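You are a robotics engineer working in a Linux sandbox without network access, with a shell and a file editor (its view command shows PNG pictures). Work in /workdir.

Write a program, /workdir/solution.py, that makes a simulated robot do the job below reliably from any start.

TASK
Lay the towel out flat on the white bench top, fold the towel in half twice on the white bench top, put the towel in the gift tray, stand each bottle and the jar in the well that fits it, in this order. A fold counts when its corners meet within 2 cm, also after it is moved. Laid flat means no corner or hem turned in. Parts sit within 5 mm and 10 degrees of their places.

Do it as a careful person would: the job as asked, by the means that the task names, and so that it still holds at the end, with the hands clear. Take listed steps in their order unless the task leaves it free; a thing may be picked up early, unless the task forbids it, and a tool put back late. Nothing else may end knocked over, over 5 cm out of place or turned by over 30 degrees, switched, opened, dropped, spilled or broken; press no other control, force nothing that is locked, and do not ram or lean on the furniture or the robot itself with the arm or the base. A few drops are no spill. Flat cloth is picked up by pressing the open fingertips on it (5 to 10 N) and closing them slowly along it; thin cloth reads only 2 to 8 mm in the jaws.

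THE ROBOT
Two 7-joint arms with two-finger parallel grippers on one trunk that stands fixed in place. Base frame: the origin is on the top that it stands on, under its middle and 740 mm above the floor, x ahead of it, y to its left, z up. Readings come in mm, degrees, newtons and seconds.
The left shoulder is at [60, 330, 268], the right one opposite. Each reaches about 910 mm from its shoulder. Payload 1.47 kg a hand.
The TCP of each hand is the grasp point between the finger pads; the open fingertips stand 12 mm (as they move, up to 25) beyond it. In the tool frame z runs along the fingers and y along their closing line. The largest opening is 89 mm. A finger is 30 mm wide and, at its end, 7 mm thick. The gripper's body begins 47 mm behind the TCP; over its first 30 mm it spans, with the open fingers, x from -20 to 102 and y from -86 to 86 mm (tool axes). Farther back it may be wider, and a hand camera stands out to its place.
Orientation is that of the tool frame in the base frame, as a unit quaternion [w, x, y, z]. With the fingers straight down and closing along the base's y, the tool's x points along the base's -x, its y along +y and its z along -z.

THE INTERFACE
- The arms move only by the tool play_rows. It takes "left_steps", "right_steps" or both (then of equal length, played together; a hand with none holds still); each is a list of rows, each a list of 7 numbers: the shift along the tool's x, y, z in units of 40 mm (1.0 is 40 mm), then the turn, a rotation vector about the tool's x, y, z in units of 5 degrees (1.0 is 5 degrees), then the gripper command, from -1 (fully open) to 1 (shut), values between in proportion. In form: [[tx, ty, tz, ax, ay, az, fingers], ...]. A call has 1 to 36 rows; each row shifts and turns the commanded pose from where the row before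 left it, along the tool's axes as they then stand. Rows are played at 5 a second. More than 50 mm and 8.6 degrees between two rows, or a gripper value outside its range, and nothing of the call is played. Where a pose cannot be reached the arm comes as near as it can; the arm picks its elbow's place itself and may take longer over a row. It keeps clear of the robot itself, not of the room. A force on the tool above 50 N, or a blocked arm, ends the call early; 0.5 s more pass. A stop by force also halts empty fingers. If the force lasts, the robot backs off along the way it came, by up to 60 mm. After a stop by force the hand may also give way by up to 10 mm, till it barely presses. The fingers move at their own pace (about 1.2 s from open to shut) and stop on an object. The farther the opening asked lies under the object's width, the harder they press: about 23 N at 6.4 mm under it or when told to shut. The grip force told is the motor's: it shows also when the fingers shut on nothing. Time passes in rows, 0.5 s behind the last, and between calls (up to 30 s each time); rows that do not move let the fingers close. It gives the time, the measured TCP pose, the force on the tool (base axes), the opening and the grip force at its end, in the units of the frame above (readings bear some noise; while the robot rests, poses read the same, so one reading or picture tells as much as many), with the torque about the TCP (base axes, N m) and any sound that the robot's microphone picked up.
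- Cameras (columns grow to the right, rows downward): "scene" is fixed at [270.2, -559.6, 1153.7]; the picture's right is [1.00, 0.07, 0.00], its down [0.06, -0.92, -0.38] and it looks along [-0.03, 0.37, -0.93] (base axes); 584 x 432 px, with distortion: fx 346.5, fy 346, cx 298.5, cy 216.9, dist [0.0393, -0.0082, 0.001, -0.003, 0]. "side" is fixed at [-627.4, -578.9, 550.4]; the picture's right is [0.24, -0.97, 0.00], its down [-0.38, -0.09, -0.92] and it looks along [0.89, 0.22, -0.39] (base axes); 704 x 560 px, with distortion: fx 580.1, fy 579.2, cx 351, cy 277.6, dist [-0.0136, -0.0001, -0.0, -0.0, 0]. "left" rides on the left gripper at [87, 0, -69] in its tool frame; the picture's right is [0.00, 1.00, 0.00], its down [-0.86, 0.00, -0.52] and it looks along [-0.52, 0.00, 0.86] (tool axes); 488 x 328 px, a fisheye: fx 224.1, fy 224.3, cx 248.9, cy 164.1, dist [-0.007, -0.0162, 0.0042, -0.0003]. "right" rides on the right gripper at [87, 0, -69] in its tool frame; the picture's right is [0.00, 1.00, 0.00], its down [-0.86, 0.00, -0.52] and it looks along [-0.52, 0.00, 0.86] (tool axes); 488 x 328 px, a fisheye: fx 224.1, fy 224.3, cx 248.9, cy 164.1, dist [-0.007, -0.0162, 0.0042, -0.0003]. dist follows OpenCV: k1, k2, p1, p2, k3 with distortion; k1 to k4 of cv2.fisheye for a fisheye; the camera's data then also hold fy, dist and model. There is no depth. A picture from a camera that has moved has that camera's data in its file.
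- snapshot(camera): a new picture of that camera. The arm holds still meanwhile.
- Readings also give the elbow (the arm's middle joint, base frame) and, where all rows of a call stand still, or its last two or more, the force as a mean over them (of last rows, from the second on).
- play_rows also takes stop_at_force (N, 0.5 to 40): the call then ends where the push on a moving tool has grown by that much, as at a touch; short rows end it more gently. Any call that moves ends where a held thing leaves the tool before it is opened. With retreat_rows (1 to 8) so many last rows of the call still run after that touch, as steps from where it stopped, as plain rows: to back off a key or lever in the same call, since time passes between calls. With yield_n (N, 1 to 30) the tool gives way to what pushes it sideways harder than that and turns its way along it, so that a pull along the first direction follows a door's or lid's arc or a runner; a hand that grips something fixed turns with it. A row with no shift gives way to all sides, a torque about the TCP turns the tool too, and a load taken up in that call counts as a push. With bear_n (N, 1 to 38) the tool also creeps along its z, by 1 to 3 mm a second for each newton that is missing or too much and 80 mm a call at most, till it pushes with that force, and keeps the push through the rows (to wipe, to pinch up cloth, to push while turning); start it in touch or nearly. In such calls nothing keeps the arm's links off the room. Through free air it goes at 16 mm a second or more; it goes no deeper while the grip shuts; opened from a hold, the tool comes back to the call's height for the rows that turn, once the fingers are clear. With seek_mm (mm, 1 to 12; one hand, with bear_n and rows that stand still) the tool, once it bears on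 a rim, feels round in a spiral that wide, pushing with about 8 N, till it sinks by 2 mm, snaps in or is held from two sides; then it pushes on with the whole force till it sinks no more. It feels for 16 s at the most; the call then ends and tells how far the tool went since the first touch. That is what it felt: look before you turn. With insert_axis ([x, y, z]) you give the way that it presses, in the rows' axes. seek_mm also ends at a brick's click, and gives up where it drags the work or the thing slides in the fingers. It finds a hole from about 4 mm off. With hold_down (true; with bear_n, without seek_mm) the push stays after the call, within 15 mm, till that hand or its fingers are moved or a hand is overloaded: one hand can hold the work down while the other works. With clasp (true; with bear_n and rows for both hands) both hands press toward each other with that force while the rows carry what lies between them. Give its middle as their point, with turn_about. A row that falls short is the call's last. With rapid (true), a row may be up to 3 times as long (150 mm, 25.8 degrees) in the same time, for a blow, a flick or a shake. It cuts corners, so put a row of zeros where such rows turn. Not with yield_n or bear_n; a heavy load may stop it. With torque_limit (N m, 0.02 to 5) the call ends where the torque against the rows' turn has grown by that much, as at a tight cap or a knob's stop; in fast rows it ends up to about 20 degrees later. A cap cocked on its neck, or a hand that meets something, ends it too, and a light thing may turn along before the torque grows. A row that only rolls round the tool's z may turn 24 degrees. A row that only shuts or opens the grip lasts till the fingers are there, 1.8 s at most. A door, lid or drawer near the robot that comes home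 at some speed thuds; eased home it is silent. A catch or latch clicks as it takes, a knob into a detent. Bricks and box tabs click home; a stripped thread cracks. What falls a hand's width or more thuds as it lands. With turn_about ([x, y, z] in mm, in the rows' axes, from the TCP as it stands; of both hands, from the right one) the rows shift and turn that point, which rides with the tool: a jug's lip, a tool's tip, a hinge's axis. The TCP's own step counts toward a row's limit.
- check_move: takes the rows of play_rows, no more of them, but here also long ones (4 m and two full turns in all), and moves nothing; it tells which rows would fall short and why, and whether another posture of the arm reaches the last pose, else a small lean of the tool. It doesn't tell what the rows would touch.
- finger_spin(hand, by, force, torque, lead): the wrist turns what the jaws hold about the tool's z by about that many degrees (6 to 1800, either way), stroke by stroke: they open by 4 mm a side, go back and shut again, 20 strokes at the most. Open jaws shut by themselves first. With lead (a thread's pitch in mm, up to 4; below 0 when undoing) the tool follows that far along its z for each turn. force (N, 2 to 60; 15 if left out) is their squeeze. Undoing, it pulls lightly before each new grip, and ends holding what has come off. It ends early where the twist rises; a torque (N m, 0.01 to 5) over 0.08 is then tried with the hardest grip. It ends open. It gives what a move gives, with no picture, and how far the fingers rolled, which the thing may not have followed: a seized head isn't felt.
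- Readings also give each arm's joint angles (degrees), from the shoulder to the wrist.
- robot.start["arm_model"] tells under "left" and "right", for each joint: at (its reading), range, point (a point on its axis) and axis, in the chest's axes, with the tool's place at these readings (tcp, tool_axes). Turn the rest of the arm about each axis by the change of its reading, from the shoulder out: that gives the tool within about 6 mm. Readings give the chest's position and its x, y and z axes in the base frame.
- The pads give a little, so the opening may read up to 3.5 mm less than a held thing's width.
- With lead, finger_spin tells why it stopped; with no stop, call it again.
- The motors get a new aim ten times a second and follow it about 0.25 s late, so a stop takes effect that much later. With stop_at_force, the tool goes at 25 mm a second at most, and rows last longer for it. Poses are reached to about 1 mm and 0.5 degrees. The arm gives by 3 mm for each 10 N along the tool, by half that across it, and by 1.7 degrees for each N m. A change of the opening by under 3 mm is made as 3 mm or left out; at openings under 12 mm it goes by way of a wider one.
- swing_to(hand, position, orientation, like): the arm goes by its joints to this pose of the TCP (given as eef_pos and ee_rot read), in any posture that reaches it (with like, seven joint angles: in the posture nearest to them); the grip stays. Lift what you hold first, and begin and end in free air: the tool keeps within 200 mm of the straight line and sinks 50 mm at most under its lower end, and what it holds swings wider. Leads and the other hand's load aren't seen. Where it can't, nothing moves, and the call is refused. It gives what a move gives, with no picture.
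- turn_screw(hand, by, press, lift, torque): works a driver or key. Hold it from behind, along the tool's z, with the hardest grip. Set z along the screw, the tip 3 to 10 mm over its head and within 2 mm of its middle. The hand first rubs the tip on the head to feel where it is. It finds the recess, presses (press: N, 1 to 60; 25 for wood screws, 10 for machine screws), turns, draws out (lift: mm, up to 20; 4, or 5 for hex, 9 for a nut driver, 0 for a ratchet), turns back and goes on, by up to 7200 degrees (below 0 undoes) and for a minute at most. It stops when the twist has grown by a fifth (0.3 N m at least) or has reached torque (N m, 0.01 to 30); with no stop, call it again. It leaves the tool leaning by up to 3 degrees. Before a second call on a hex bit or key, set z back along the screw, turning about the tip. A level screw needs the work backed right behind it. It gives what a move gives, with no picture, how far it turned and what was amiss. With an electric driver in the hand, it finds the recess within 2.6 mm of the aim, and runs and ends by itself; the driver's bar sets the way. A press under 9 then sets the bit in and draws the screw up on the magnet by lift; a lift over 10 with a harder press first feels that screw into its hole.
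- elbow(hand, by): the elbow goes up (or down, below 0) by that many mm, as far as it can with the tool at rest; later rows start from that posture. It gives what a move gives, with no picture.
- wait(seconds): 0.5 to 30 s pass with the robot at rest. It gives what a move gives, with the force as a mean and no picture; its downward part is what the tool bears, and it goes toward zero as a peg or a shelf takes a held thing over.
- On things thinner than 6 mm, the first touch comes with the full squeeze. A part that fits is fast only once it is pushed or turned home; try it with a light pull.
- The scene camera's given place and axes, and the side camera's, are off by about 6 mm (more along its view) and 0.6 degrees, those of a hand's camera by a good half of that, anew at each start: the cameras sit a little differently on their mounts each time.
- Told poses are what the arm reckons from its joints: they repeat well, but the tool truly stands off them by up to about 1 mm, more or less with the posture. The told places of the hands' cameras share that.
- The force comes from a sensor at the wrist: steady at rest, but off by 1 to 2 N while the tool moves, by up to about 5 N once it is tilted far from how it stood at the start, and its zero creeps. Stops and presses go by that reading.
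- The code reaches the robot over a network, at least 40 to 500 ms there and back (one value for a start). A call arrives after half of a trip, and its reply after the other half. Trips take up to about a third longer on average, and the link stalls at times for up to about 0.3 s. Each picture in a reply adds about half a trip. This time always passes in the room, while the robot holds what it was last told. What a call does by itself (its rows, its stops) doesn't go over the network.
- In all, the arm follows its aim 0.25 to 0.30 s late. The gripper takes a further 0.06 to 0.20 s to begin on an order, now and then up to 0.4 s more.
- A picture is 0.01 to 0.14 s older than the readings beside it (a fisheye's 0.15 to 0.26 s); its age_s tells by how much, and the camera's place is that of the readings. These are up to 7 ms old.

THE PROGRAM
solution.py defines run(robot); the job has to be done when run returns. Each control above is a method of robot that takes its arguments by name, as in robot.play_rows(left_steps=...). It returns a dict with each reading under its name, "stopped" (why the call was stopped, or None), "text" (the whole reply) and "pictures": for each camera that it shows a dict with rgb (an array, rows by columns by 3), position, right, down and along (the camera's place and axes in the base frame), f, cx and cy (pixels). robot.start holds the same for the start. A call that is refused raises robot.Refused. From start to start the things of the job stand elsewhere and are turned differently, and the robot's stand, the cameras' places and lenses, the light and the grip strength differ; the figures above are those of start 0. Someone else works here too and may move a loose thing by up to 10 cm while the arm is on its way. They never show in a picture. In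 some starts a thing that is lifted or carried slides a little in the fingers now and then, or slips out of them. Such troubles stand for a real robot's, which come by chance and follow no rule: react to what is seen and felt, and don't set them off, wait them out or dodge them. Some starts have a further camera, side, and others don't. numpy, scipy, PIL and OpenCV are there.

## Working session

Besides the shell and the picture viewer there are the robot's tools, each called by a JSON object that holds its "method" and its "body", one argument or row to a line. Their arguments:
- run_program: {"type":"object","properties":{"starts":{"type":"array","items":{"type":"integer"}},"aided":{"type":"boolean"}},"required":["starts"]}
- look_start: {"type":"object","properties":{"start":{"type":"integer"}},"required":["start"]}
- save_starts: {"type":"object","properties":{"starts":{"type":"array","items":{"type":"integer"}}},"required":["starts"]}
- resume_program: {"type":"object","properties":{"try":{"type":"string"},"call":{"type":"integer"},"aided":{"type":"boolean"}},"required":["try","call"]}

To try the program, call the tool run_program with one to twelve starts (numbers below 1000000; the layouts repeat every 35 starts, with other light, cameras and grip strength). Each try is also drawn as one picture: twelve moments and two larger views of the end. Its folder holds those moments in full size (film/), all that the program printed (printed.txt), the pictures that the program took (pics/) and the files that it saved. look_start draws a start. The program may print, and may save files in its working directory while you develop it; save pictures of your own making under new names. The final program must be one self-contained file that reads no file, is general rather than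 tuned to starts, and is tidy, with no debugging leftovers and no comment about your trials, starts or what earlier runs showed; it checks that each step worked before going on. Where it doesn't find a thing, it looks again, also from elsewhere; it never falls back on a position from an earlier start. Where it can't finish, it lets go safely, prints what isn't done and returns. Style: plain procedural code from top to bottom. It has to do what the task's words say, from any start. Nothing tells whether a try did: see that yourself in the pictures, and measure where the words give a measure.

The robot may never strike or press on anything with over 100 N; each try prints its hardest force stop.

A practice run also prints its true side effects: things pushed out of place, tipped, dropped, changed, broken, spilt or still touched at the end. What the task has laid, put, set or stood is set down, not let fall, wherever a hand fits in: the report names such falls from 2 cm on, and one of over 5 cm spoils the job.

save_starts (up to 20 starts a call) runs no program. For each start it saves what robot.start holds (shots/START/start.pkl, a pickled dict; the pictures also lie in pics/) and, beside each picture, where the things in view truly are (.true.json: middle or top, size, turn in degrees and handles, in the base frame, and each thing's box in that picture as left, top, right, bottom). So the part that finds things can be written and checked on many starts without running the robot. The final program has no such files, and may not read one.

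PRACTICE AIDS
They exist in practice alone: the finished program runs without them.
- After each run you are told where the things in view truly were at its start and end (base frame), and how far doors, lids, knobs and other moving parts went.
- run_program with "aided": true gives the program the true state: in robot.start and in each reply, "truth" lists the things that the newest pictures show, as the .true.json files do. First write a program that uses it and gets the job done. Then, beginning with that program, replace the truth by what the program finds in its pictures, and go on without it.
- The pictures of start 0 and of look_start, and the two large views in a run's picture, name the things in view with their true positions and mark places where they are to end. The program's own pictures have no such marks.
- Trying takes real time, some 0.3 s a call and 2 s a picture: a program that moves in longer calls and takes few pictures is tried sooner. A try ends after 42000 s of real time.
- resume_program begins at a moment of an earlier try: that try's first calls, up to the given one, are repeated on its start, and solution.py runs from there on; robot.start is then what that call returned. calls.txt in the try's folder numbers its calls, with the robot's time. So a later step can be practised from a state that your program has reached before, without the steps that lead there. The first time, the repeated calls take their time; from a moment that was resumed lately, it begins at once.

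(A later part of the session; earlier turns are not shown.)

View /workdir/view/a.png

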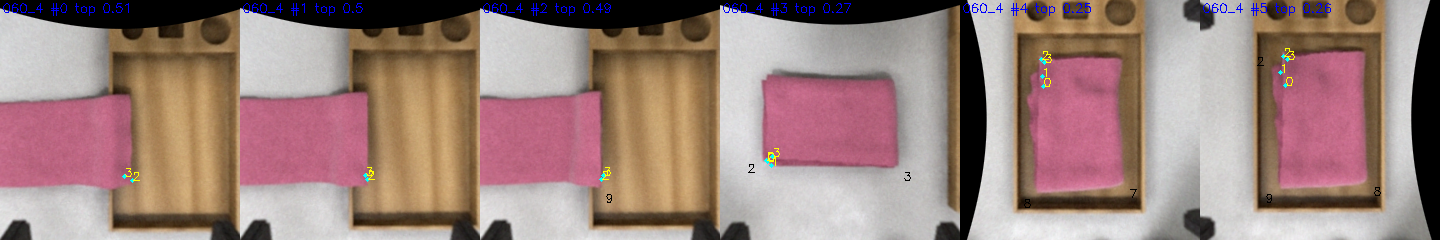

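```bash
cd /workdir; ls; ls src dev tools; wc -l src/*
```

```text
dev
pics
runs
shots
solution.py
src
start0
tools
view
dev:
e1.py
e10.py
e11.py
e12.py
e13.py
e14.py
e15.py
e16.py
e17.py
e18.py
e19.py
e2.py
e20.py
e21.py
e22.py
e23.py
e24.py
e25.py
e26.py
e27.py
e28.py
e29.py
e3.py
e30.py
e31.py
e32.py
e33.py
e34.py
e4.py
e5.py
e6.py
e7.py
e8.py
e9.py
f0.py
h0.py
hooks.py
lib0.py
mk.sh
p6_twohand.py
res.sh
var.sh
vis0.py

src:
p0_head.py
p1_motion.py
p2_vision.py
p3_towel_vision.py
p4_things.py
p5_flatten.py
p6_fold.py
p7_packet.py
p8_containers.py

tools:
crop1.py
last.sh
mont.py
obsview.py
off.py
summ.py
summ2.py
vplane.py
   74 src/p0_head.py
  223 src/p1_motion.py
   88 src/p2_vision.py
  132 src/p3_towel_vision.py
  172 src/p4_things.py
  293 src/p5_flatten.py
  122 src/p6_fold.py
  178 src/p7_packet.py
  200 src/p8_containers.py
 1482 total
```

```bash
cd /workdir; cat src/p0_head.py src/p1_motion.py src/p2_vision.py
```

```text
"""Lay a towel out flat, fold it twice, put it in the gift tray and stand two bottles and a jar in their wells.

Lengths are in mm and angles in degrees, in the base frame. A hand's pose is (x, y, z, yaw, pitch, roll): with pitch and
roll at zero the fingers point down and the tool's x, the side of its camera, points along yaw.
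"""
import itertools

import cv2
import numpy as np
from scipy.optimize import least_squares
from scipy.spatial.transform import Rotation

HANDS = ("left", "right")
OTHER = {"left": "right", "right": "left"}
SIDE = {"left": 1, "right": -1}
SHOULDER = {"left": np.array([60.0, 330.0, 268.0]), "right": np.array([60.0, -330.0, 268.0])}
CAMERA_ON_TOOL = np.array([87.0, 0.0, -69.0])
WIDEST = 88.8
# Balls (x, y, z, radius in the tool frame) that enclose the fingers, the body, the wrist and the camera.
HAND_BALLS = np.array([[0, 22, 0, 24], [0, -22, 0, 24], [0, 42, -60, 40], [0, -42, -60, 40], [0, 0, -115, 56],
                       [0, 0, -175, 52], [0, 0, -245, 62], [87, 0, -69, 33], [62, 0, -112, 25]], float)

BENCH_SIZE = (800.0, 1280.0)
BENCH_FROM_TRAY = (-40.0, 350.0)
TRAY_SHAPE = (350.0, 205.0, 1.0)
TRAY_HEIGHT, TRAY_FLOOR = 26.0, 5.0
TRAY_SIDE, RIM_INSIDE = 102.5, 96.5     # across the tray, from its middle to its rim's outer and inner faces
BAY_ALONG, BAY_END = -32.0, 105.0       # along the tray, from its middle to the towel bay's middle and far end
WELLS_ALONG, WELL_PLAY = 140.0, 2.0
# Shapes are (length, width, corner radius). The skirt is the cap's height; grip is where the TCP takes the container.
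CONTAINERS = {
    "shampoo bottle": {"colour": "purple", "body": (38, 26, 3), "cap": (36, 24, 9), "height": 102, "skirt": 18, "grip": 74},
    "conditioner bottle": {"colour": "teal", "body": (32, 32, 16), "cap": (24, 24, 12), "height": 88, "skirt": 16, "grip": 56},
    "jar": {"colour": "teal", "body": (46, 46, 23), "cap": (46, 46, 23), "height": 46, "skirt": 12, "grip": 49}}
TOWEL_LONG, TOWEL_SHORT = 440.0, 272.0
TOWEL_DIAGONAL = float(np.hypot(TOWEL_LONG, TOWEL_SHORT))

# What the program knows so far: the robot, its newest readings, the openings asked for and the places found.
known = {}


class Trouble(Exception):
    """A step that cannot be done."""


# ---------------------------------------------------------------- plane geometry

def wrap(angle):
    return (angle + 180) % 360 - 180


def unit(v):
    return v / (np.linalg.norm(v) + 1e-9)


def heading(v):
    return float(np.degrees(np.arctan2(v[1], v[0])))


def direction(angle):
    return np.array([np.cos(np.radians(angle)), np.sin(np.radians(angle))])


def to_base(frame, along, across):
    """A point given in a frame (x, y, angle), in the base frame."""
    return np.asarray(frame[:2]) + np.multiply.outer(along, direction(frame[2])) \
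        + np.multiply.outer(across, direction(frame[2] + 90))


def to_frame(frame, points):
    d = np.asarray(points)[..., :2] - frame[:2]
    return d @ direction(frame[2]), d @ direction(frame[2] + 90)


# ---------------------------------------------------------------- moving the arms

def tool_axes(angles):
    yaw, pitch, roll = np.moveaxis(np.asarray(angles, float), -1, 0)
    return Rotation.from_euler("ZYX", np.stack([yaw, -pitch, roll + 180], -1), degrees=True).as_matrix()


def bearing(hand, point):
    return heading(np.asarray(point[:2]) - SHOULDER[hand][:2])


def unwound(hand, point, yaw):
    """The value of this yaw that the wrist reaches without passing its end stop."""
    return bearing(hand, point) + wrap(yaw - bearing(hand, point))


def pose_of(hand):
    reading = known["reading"]
    w, x, y, z = reading[hand + "_ee_rot"]
    yaw, pitch, roll = Rotation.from_quat([x, y, z, w]).as_euler("ZYX", degrees=True)
    point = reading[hand + "_eef_pos"]
    by_joints = bearing(hand, point) + SIDE[hand] * reading[hand + "_joint angles"][6]
    return np.array([*point, by_joints + wrap(yaw - by_joints), -pitch, wrap(roll - 180)])


def gap_of(hand):
    return known["reading"][hand + "_finger_gap"]


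def force_on(hand):
    reading = known["reading"]
    return np.array(reading.get(hand + "_mean force", reading[hand + "_contact_force"]))


def pose(point, z, yaw, pitch=0.0, roll=0.0):
    return np.array([point[0], point[1], z, yaw, pitch, roll], float)


def at_height(p, z):
    return np.array([p[0], p[1], z, *p[3:]])


def balls_at(poses):
    poses = np.atleast_2d(poses)
    return poses[:, None, :3] + np.einsum("nij,bj->nbi", tool_axes(poses[:, 3:]), HAND_BALLS[:, :3])


def arm_balls(hand, poses):
    """The centres of the hand's balls, followed by four along the forearm with the elbow up."""
    balls = balls_at(poses)
    wrist = balls[:, 6] - SHOULDER[hand]
    outward = wrist * [1, 1, 0] / np.linalg.norm(wrist[:, :2], axis=1, keepdims=True)
    wrist = wrist - 76 * outward
    length = np.linalg.norm(wrist, axis=1, keepdims=True)
    rise = np.arcsin(wrist[:, 2:] / length) + np.arccos(np.clip((length - 34670 / length) / 595, -1, 1))
    elbow = 298 * (np.cos(rise) * outward + np.sin(rise) * [0, 0, 1])
    forearm = SHOULDER[hand] + elbow[:, None] + np.linspace(0, 1, 4)[:, None] * (wrist - elbow)[:, None]
    return np.concatenate([balls, forearm], axis=1)


def hand_clearance(left_poses, right_poses):
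    radii = np.concatenate([HAND_BALLS[:, 3], np.full(4, 62.0)])
    apart = np.linalg.norm(arm_balls("left", left_poses)[:, :, None] - arm_balls("right", right_poses)[:, None], axis=-1)
    return (apart - radii[:, None] - radii).min()


def reach_margin(hand, poses):
    """How far these poses are inside the arm's reach and the wrist's range.

    Fingers that point away from the shoulder swing the elbow aside, and there is less room for that toward the mast.
    """
    poses = np.atleast_2d(poses)
    fingers = tool_axes(poses[:, 3:])[:, :, 2]
    flange = poses[:, :3] - 246.6 * fingers - SHOULDER[hand]
    along = (flange * fingers).sum(1)
    wrist = np.hypot(along, np.linalg.norm(flange - along[:, None] * fingers, axis=1) - 76)
    outward = np.degrees(np.arctan2(flange[:, 1], flange[:, 0]))
    away, aside = ((fingers[:, :2] * direction(outward + turn).T).sum(1) for turn in (0, -90 * SIDE[hand]))
    return min((645 - wrist).min(), 3 * (wrist - 134).min(), (np.hypot(flange[:, 0], flange[:, 1]) - 140).min(),
               3 * (168 - abs(poses[:, 3] - outward)).min(), 300 * (0.35 + np.clip(aside, 0, 0.3) - away).min())


def room_margin(hand, poses):
    """How far the hand stays from the walls round the bench, the mast and the two arms' columns."""
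    balls, radii = balls_at(poses), HAND_BALLS[:, 3]
    margin = (np.hypot(balls[..., 0], balls[..., 1]) - 70 - radii).min()
    if "bench" in known:
        along, across = to_frame(known["bench"], balls)
        margin = min(margin, (np.minimum(BENCH_SIZE[0] / 2 - along, BENCH_SIZE[1] / 2 + 150 - abs(across)) - radii).min())
    for arm in HANDS:
        thickness = np.where(balls[..., 2] < 130, 65, 75 if arm == hand else 115)
        margin = min(margin, (np.linalg.norm(balls[..., :2] - SHOULDER[arm][:2], axis=-1) - thickness - radii).min())
    return margin


def in_rows(ways, step=45.0, turn=8.0):
    """Cut each hand's list of poses into rows of limited length; the hands pass their poses together."""
    count = max(len(way) for way in ways.values())
    ways = {hand: list(way) + [way[-1]] * (count - len(way)) for hand, way in ways.items()}
    rows = {hand: [] for hand in ways}
    for k in range(1, count):
        legs = {hand: way[k] - way[k - 1] for hand, way in ways.items()}
        n = max(int(np.ceil(max(np.linalg.norm(leg[:3]) / step, np.linalg.norm(leg[3:]) / turn, 1)))
                for leg in legs.values())
        for hand, leg in legs.items():
            rows[hand] += [ways[hand][k - 1] + leg * (i + 1) / n for i in range(n)]
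    return {hand: np.array(r) for hand, r in rows.items()}


def with_start(start, ways):
    return {hand: [start[hand], *way] for hand, way in ways.items()}


def way_margin(ways):
    """The least margin along planned ways: to the limits of reach, to the room and between the hands."""
    rows = in_rows({hand: [way[0], *way] for hand, way in ways.items()}, 60, 15)
    margin = min(min(reach_margin(hand, r), room_margin(hand, r)) for hand, r in rows.items())
    return min(margin, hand_clearance(rows["left"], rows["right"]) - 15) if len(rows) == 2 else margin


def as_steps(hand, poses, gaps):
    poses = np.vstack([pose_of(hand), poses])
    axes = tool_axes(poses[:, 3:])
    shifts = np.einsum("nji,nj->ni", axes[:-1], np.diff(poses[:, :3], axis=0)) / 40
    turns = Rotation.from_matrix(axes[:-1].transpose(0, 2, 1) @ axes[1:]).as_rotvec(degrees=True) / 5
    return np.column_stack([shifts, turns, np.clip(1 - 2 * np.asarray(gaps) / WIDEST, -1, 1)]).tolist()


def reachable(hand, poses):
    """Whether the robot itself finds that the hand can go through these poses from where it is."""
    rows = in_rows({hand: [pose_of(hand), *poses]}, 200, 40)[hand]
    steps = as_steps(hand, rows, np.full(len(rows), known["gap"][hand]))
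    return "every row is in reach" in known["robot"].check_move(**{hand + "_steps": steps})["text"]


def play(rows, gaps=None, **options):
    """Play up to 36 poses for each hand, with an opening for each. Returns why it stopped early, or None."""
    count = len(next(iter(rows.values())))
    left, right = (rows.get(hand, pose_of(hand)) for hand in HANDS)
    if hand_clearance(left, right) < min(5, hand_clearance(pose_of("left"), pose_of("right")) - 2):
        raise Trouble("the hands would meet")
    gaps = {hand: np.broadcast_to((gaps or {}).get(hand, known["gap"][hand]), count) for hand in rows}
    steps = {hand + "_steps": as_steps(hand, rows[hand], gaps[hand]) for hand in rows}
    known["reading"] = known["robot"].play_rows(**steps, **options)
    known["gap"].update({hand: g[-1] for hand, g in gaps.items()})
    fell_short = "out of reach" in known["reading"]["text"]
    return known["reading"]["stopped"] or ("a pose was out of reach" if fell_short else None)


def let_slip(stopped):
    return stopped is not None and "left the tool" in stopped


def move(ways, gaps=None, step=45.0, **options):
    """Move each hand in straight lines through its list of poses. Returns why it stopped early, or None."""
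    rows = in_rows({hand: [pose_of(hand), *way] for hand, way in ways.items()}, step)
    while len(next(iter(rows.values()))):
        stopped = play({hand: r[:36] for hand, r in rows.items()}, gaps, **options)
        if stopped:
            return stopped
        rows = {hand: r[36:] for hand, r in rows.items()}
    return None


def go(ways, gaps=None, step=45.0):
    """Move through free air to the end, even if the fingers feel something leave them."""
    stopped = move(ways, gaps, step)
    for _ in range(3):
        if let_slip(stopped):
            stopped = move({hand: rest_of(way, pose_of(hand)) for hand, way in ways.items()}, gaps, step)
    if stopped:
        raise Trouble("an arm was stopped: " + stopped)


def rest_of(way, now):
    """The poses of a way that still lie ahead."""
    for k in range(1, len(way)):
        a, b = way[k - 1][:3], way[k][:3]
        if np.linalg.norm(now[:3] - a) + np.linalg.norm(b - now[:3]) < np.linalg.norm(b - a) + 3:
            return way[k:]
    return way


def set_fingers(gaps, rows=3):
    play({hand: np.tile(pose_of(hand), (rows, 1)) for hand in gaps},
         {hand: np.linspace(known["gap"][hand], gap, rows + 1)[1:] for hand, gap in gaps.items()})


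def way_between(hand, start, goal, height):
    """Up to a safe height, across, round the arm's own column if need be, and down to the goal."""
    if np.allclose(start, goal, atol=3):
        return [goal]
    column = SHOULDER[hand][:2]
    first, last = at_height(start, max(start[2], height)), at_height(goal, max(goal[2], height))
    middle = (first + last) / 2
    least = min(300, (np.linalg.norm(first[:2] - column) + np.linalg.norm(last[:2] - column)) / 2 + 40)
    if np.linalg.norm(middle[:2] - column) < least - 45:
        middle[:2] = column + least * direction((bearing(hand, first) + bearing(hand, last)) / 2)
    return [first, middle, last, goal]


def parked(hand):
    """A pose as far out to the hand's own side as the walls allow."""
    poses = [pose(SHOULDER[hand][:2] + 290 * direction(a * SIDE[hand]), 380, 0) for a in (45, 30, 15, 0)]
    return next((p for p in poses if room_margin(hand, p) > 20), poses[-1])


def travel(goals, gaps=None, height=170.0):
    """Bring the hands to their goals, or else aside, over everything on the bench and clear of each other."""
    start = {hand: pose_of(hand) for hand in HANDS}
    end = {hand: goals.get(hand, parked(hand)) for hand in HANDS}
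    stops = [dict(zip(HANDS, pair)) for pair in itertools.product(*((end[h], parked(h), start[h]) for h in HANDS))]
    needed = min(15, *(hand_clearance(stop["left"], stop["right"]) - 1 for stop in (start, end)))
    best = (-np.inf, None)
    for between in itertools.chain(*(itertools.permutations(stops[1:-1], n) for n in range(3))):
        route = [start, *between, end]
        legs = [{hand: way_between(hand, a[hand], b[hand], height) for hand in HANDS} for a, b in zip(route, route[1:])]
        best = max(best, (min(hand_clearance(*in_rows(with_start(a, leg)).values()) for a, leg in zip(route, legs)), legs),
                   key=lambda entry: entry[0])
        if best[0] >= needed:
            break
    for leg in best[1]:
        go(leg, gaps)
# ---------------------------------------------------------------- pictures

def camera_axes(pic):
    return np.column_stack([pic["right"], pic["down"], pic["along"]])


def remounted(pic, offset):
    """A picture whose camera is shifted and turned by an offset, given along and about its own axes."""
    axes = camera_axes(pic)
    right, down, along = (axes @ Rotation.from_rotvec(offset[3:], degrees=True).as_matrix()).T
    return {**pic, "position": pic["position"] + axes @ offset[:3], "right": right, "down": down, "along": along}


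def picture(camera):
    pic = known["robot"].snapshot(camera=camera)["pictures"][camera]
    return remounted(pic, known["mount"].get(camera, np.zeros(6)))


def project(pic, points):
    d = np.asarray(points, float) - pic["position"]
    x, y, z, k = d @ pic["right"], d @ pic["down"], d @ pic["along"], pic["dist"]
    if pic["model"] == "fisheye":
        r = np.hypot(x, y) + 1e-9
        theta = np.arctan2(r, z)
        t2 = np.minimum(theta, 1.5) ** 2
        scale = theta * (1 + t2 * (k[0] + t2 * (k[1] + t2 * (k[2] + t2 * k[3])))) / r
        u, v = x * scale, y * scale
    else:
        x, y = (np.clip(c / np.maximum(z, 1e-3), -1.4, 1.4) for c in (x, y))
        r2 = x * x + y * y
        scale = 1 + r2 * (k[0] + r2 * (k[1] + r2 * k[4]))
        u = x * scale + 2 * k[2] * x * y + k[3] * (r2 + 2 * x * x)
        v = y * scale + k[2] * (r2 + 2 * y * y) + 2 * k[3] * x * y
    return np.stack([u * pic["f"] + pic["cx"], v * pic["fy"] + pic["cy"]], -1)


def sample(pic, image, points, z):
    """The values that an image of this camera shows at points (rows by columns by 2) of a level plane."""
    uv = project(pic, np.concatenate([points, np.full(points.shape[:-1] + (1,), z)], -1)).astype(np.float32)
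    return cv2.remap(image, uv[..., 0], uv[..., 1], cv2.INTER_LINEAR)


def grid(centre, half, mm):
    ticks = np.arange(-half, half + mm / 2, mm)
    return np.stack(np.meshgrid(centre[0] + ticks, centre[1] + ticks), -1)


def unhidden(pic):
    """1 where a picture shows the room, 0 on a fisheye's dark rim and on the hand's own open fingers."""
    v, u = np.indices(pic["rgb"].shape[:2])
    seen = (u > 1) & (v > 1) & (u < u.max() - 1) & (v < v.max() - 1)
    if pic["model"] == "fisheye":
        x, y = (u - pic["cx"]) / pic["f"], (v - pic["cy"]) / pic["f"]
        seen &= (np.hypot(x, y) < 1.0) & ((y < 0.09) | ((abs(x) < 0.25) & (y < 0.48)))
    return seen.astype(np.float32)


def balanced(pic):
    """The picture's colours, scaled so that the white bench reads 1."""
    rgb = pic["rgb"].astype(np.float32)
    pixels = rgb[unhidden(pic) > 0][::5]
    pale = pixels[np.ptp(pixels, axis=1) < 0.25 * pixels.max(1)]
    light = pale.sum(1)
    return rgb / np.median(pale[light >= np.percentile(light, 50)], axis=0)


def view_pose(hand, point, height, yaw):
    """The pose that holds the camera over a point, with that point in the middle of the picture's free part."""
    p = pose(point, height, unwound(hand, point, yaw), 15)
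    p[:3] -= tool_axes(p[3:]) @ CAMERA_ON_TOOL
    return p


def look_down(point, height, yaws, hands=HANDS):
    """Take a picture from above a point, with the hand and the yaw that get there best. Returns hand and picture."""
    options = []
    for hand, yaw, back in itertools.product(hands, yaws, (0, 50, 100, 150)):
        over = point + back * unit(np.array([380.0, 0.0]) - point)
        goal = view_pose(hand, over, height, yaw)
        margin = min(reach_margin(hand, goal), room_margin(hand, goal))
        now = pose_of(hand)
        effort = np.linalg.norm(goal[:2] - now[:2]) / 5 + abs(goal[3] - now[3])
        options.append((20 * min(margin, 10) - 4 * back - effort, hand, goal))
    _, hand, goal = max(options, key=lambda option: option[0])
    travel({hand: goal}, {hand: WIDEST})
    return hand, picture(hand)
```

```bash
cd /workdir; cat src/p7_packet.py
```

```text
# ---------------------------------------------------------------- the second fold

def jaws_at(along, across, z, tilt, gap=8.0, finger=0):
    """The right hand's pose with its fingers tilted toward the tray's left and their tip at a point in the tray's frame.

    The tip is the middle between the fingertips, or with finger -1 the lower fingertip.
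    """
    tray, lean = known["tray"], np.radians(tilt)
    length = np.sqrt(55 ** 2 - (gap / 2 - 8.5) ** 2) - 29.7
    across = across - length * np.sin(lean) - finger * gap / 2 * np.cos(lean)
    return pose(to_base(tray, along, across), z + length * np.cos(lean) - finger * gap / 2 * np.sin(lean), tray[2], 0, tilt)


def press_and_slide(start, end, force=4):
    """Rest the right hand's open fingertips on the cloth and slide it, turning it too, from one frame to another."""
    grip = pose(start, 130, unwound("right", start, start[2]))
    travel({"right": grip}, {"right": 80}, 150)
    go({"right": [at_height(grip, 60)]})
    move({"right": [at_height(grip, 15)]}, step=10, stop_at_force=2)
    play({"right": np.tile(pose_of("right"), (3, 1))}, bear_n=force)
    goal = pose_of("right") + [*(end[:2] - start[:2]), 0, wrap(end[2] - start[2]), 0, 0]
    move({"right": [goal, goal]}, step=8, bear_n=force)
    go({"right": [at_height(pose_of("right"), 70), at_height(pose_of("right"), 150)]}, step=25)


def end_on_rim(along):
    """Slide the strip until its end stands out just enough from the rim. Returns the end's outline there, or None."""
    for _ in range(5):
        outline = look_from_right(to_base(known["tray"], along + 30, RIM_INSIDE - 10), 320, TRAY_HEIGHT + 6)
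        end = outline[outline[:, 1] < RIM_INSIDE + 10]
        if len(end) < 100:
            return None
        along = (end[:, 0].min() + end[:, 0].max()) / 2
        excess = RIM_INSIDE - np.median(end[abs(end[:, 0] - along) < 20, 1]) - OVERHANG
        if excess < 4:
            return end if excess > -9 else None
        press_and_slide(*(np.array([*to_base(known["tray"], along, 240 + shift), known["tray"][2] + 90])
                          for shift in (0, 0.7 * excess + 1)))
    return None


def take_end(along):
    """Bring one finger under the strip's end, lift it a little and close the other on it. True if both layers are held."""
    def lower_tip(beyond_rim, z, gap=40.0):
        return jaws_at(along, RIM_INSIDE + beyond_rim, z, 52, gap, -1)

    travel({"right": lower_tip(-70, 140)}, {"right": 40})
    go({"right": [lower_tip(-50, 45)]}, step=30)
    go({"right": [lower_tip(-35, 13), lower_tip(-35, 13)]}, step=12)
    go({"right": [lower_tip(*tip) for tip in ((-8, 13), (-3, 20), (-3, 31), (1, 34))]}, step=8)
    gaps = np.concatenate([np.linspace(40, 0, 7), np.zeros(2)])
    play({"right": np.array([lower_tip(1, 34, max(gap, 8)) for gap in gaps[:-1]])}, {"right": gaps[1:]})
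    if gap_of("right") > 3.4:
        return True
    open_over_lower_finger(["right"], 30)
    go({"right": [lower_tip(-50, 40), lower_tip(-70, 140)]}, step=20)
    return False


def landing_way(along, across, tilt):
    """The way down that lays the strip's held end at a point in the tray's frame, and the way out from under it."""
    down = [jaws_at(along, across - back, z, -lean) for back, z, lean in
            ((190, 205, 0), (100, 125, 10), (45, 70, tilt), (15, 38, tilt), (0, 24, tilt))]
    out = [drawn_back(down[-1], 20, -2), drawn_back(down[-1], 45, -2)]
    return down, out + [jaws_at(along, across, 130, 0)]


def plan_landing(along, far_end):
    """How near to the tray the strip's far end has to be drawn for the hand to reach it, and the hand's tilt there."""
    options = [(across, tilt) for across in np.arange(far_end, 345, -15) for tilt in (40, 30, 20)]
    return max(options, key=lambda option: 20 * min(way_margin({"right": sum(landing_way(along, *option), [])}), 12)
               + option[0] + 6 * option[1])


def fold_second(along):
    """Turn the strip's right end over onto its left end. Returns the packet's rough middle, or None if that failed."""
    for _ in range(3):
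        end = end_on_rim(along)
        if end is None:
            return None
        along = (end[:, 0].min() + end[:, 0].max()) / 2
        if take_end(along):
            break
    else:
        return None
    corner = end[end.sum(1).argmin()] - [along, RIM_INSIDE + 1]
    far_end, tilt = plan_landing(along, RIM_INSIDE + TOWEL_LONG - 30)
    lift = [jaws_at(along, RIM_INSIDE + 15, 70, 25), jaws_at(along, min(RIM_INSIDE + 50, far_end - 300), 125, 5)]
    go({"right": lift + [jaws_at(along, far_end - back, 205, 0) for back in (315, 264, 230, 230)]}, step=25)
    towel = towel_in(picture("right"), to_base(known["tray"], along, far_end - 60), 200, 6.0)
    if towel is None or not holding(["right"]):
        return put_down(["right"])
    outline = np.column_stack(to_frame(known["tray"], towel["outline"]))
    outline = outline[outline[:, 1] > outline[:, 1].max() - 40]
    tip = outline[(outline @ [-1, 1]).argmax()] + corner * [-1, 1] + [0, LEAD]
    down, out = landing_way(*tip, tilt)
    go({"right": down[:2]}, step=25)
    go({"right": down[2:]}, step=15)
    open_over_lower_finger(["right"], 20)
    go({"right": out[:2]}, step=12)
    go({"right": out[2:]}, step=30)
    return to_base(known["tray"], tip[0], tip[1] - TOWEL_LONG / 4)


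# ---------------------------------------------------------------- putting the towel in the tray

LEAD = 7.0              # by how much the upper half is laid beyond the lower, to make up for the bend
GATHER_INSET = 42.0     # how far from the hems the packet is gathered
GATHER_GAP = 80.0


def look_at_packet(point, toward, z):
    """The frame, length and width of the twice folded towel near a point, or None if it is not a neat packet.

    The frame points to the end that lies in the direction toward.
    """
    for _ in range(3):
        pic = look_down(point, 330, [toward + turn for turn in (90, -90)], ["right"])[1]
        towel = towel_in(pic, point, 330, z)
        if towel is None or towel["whole"] and np.linalg.norm(towel["centre"] - point) < 40:
            break
        point = towel["centre"]
    if towel is None:
        return None
    angle = toward + wrap(2 * (long_axis(towel["outline"]) - toward)) / 2
    centre, sides, _ = cv2.minAreaRect(towel["outline"].astype(np.float32))
    length, width = max(sides), min(sides)
    neat = abs(length - TOWEL_LONG / 2) < 12 and abs(width - TOWEL_SHORT / 2 - 5) < 13 and towel["area"] > 0.85 * length * width
    return (np.array([*centre, angle]), length, width) if neat else None


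def gather(grip):
    """Press the open fingertips on several layers of cloth and close them slowly. True if all layers are held."""
    travel({"right": at_height(grip, 130)}, {"right": GATHER_GAP}, 130)
    go({"right": [at_height(grip, 60)]})
    move({"right": [grip]}, step=10)
    openings = np.concatenate([np.full(4, GATHER_GAP), np.linspace(GATHER_GAP, 0, 14), np.zeros(2)])
    play({"right": np.tile(pose_of("right"), (len(openings), 1))}, {"right": openings}, bear_n=7)
    return gap_of("right") > 14


def smooth_out():
    """Spread the fingers again, pressing lightly, which flattens what they gathered, and lift them."""
    openings = np.concatenate([np.zeros(3), np.linspace(gap_of("right"), GATHER_GAP - 4, 12), np.full(2, GATHER_GAP - 4)])
    play({"right": np.tile(pose_of("right"), (len(openings), 1))}, {"right": openings}, bear_n=5)
    go({"right": [at_height(pose_of("right"), 150)]}, step=20)


def carry_packet(frame, length):
    """Take the packet near its hems and draw it out in the tray, hems toward the wells. True if it was held to the end."""
    point = to_base(frame, length / 2 - GATHER_INSET, 0)
    if not gather(pose(point, 36, unwound("right", point, frame[2]))):
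        smooth_out()
        return False
    held, hang = pose_of("right"), length - GATHER_INSET - 5
    back = np.array([*direction(frame[2] + 180), 0, 0, 0, 0])
    go({"right": [at_height(held + 5 * back, held[2] + 40), at_height(held + 50 * back, held[2] + hang + 20)]}, step=25)
    tray, last = known["tray"], BAY_ALONG + length / 2 - GATHER_INSET - 6
    way = [pose(to_base(tray, last - short, -2), held[2] + z, tray[2]) for short, z in
           ((hang - 20, hang + 20), (hang - 40, hang - 30), (hang / 2, hang / 2 - 5), (15, 25), (0, 10))]
    go({"right": way_between("right", pose_of("right"), way[0], 0) + way[:1] * 2}, step=30)
    go({"right": way[1:]}, step=20)
    kept = gap_of("right") > 10
    smooth_out()
    return kept


def centre_packet():
    """Slide the packet to the middle of its bay. True if it lies there, neatly folded."""
    for _ in range(4):
        goal = np.array([*to_base(known["tray"], BAY_ALONG, 0), known["tray"][2]])
        packet = look_at_packet(goal[:2], goal[2], 20.0)
        if packet is None:
            return False
        if np.linalg.norm(packet[0][:2] - goal[:2]) < 3 and abs(wrap(packet[0][2] - goal[2])) < 4:
            break
        press_and_slide(packet[0], goal)
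    return True
```

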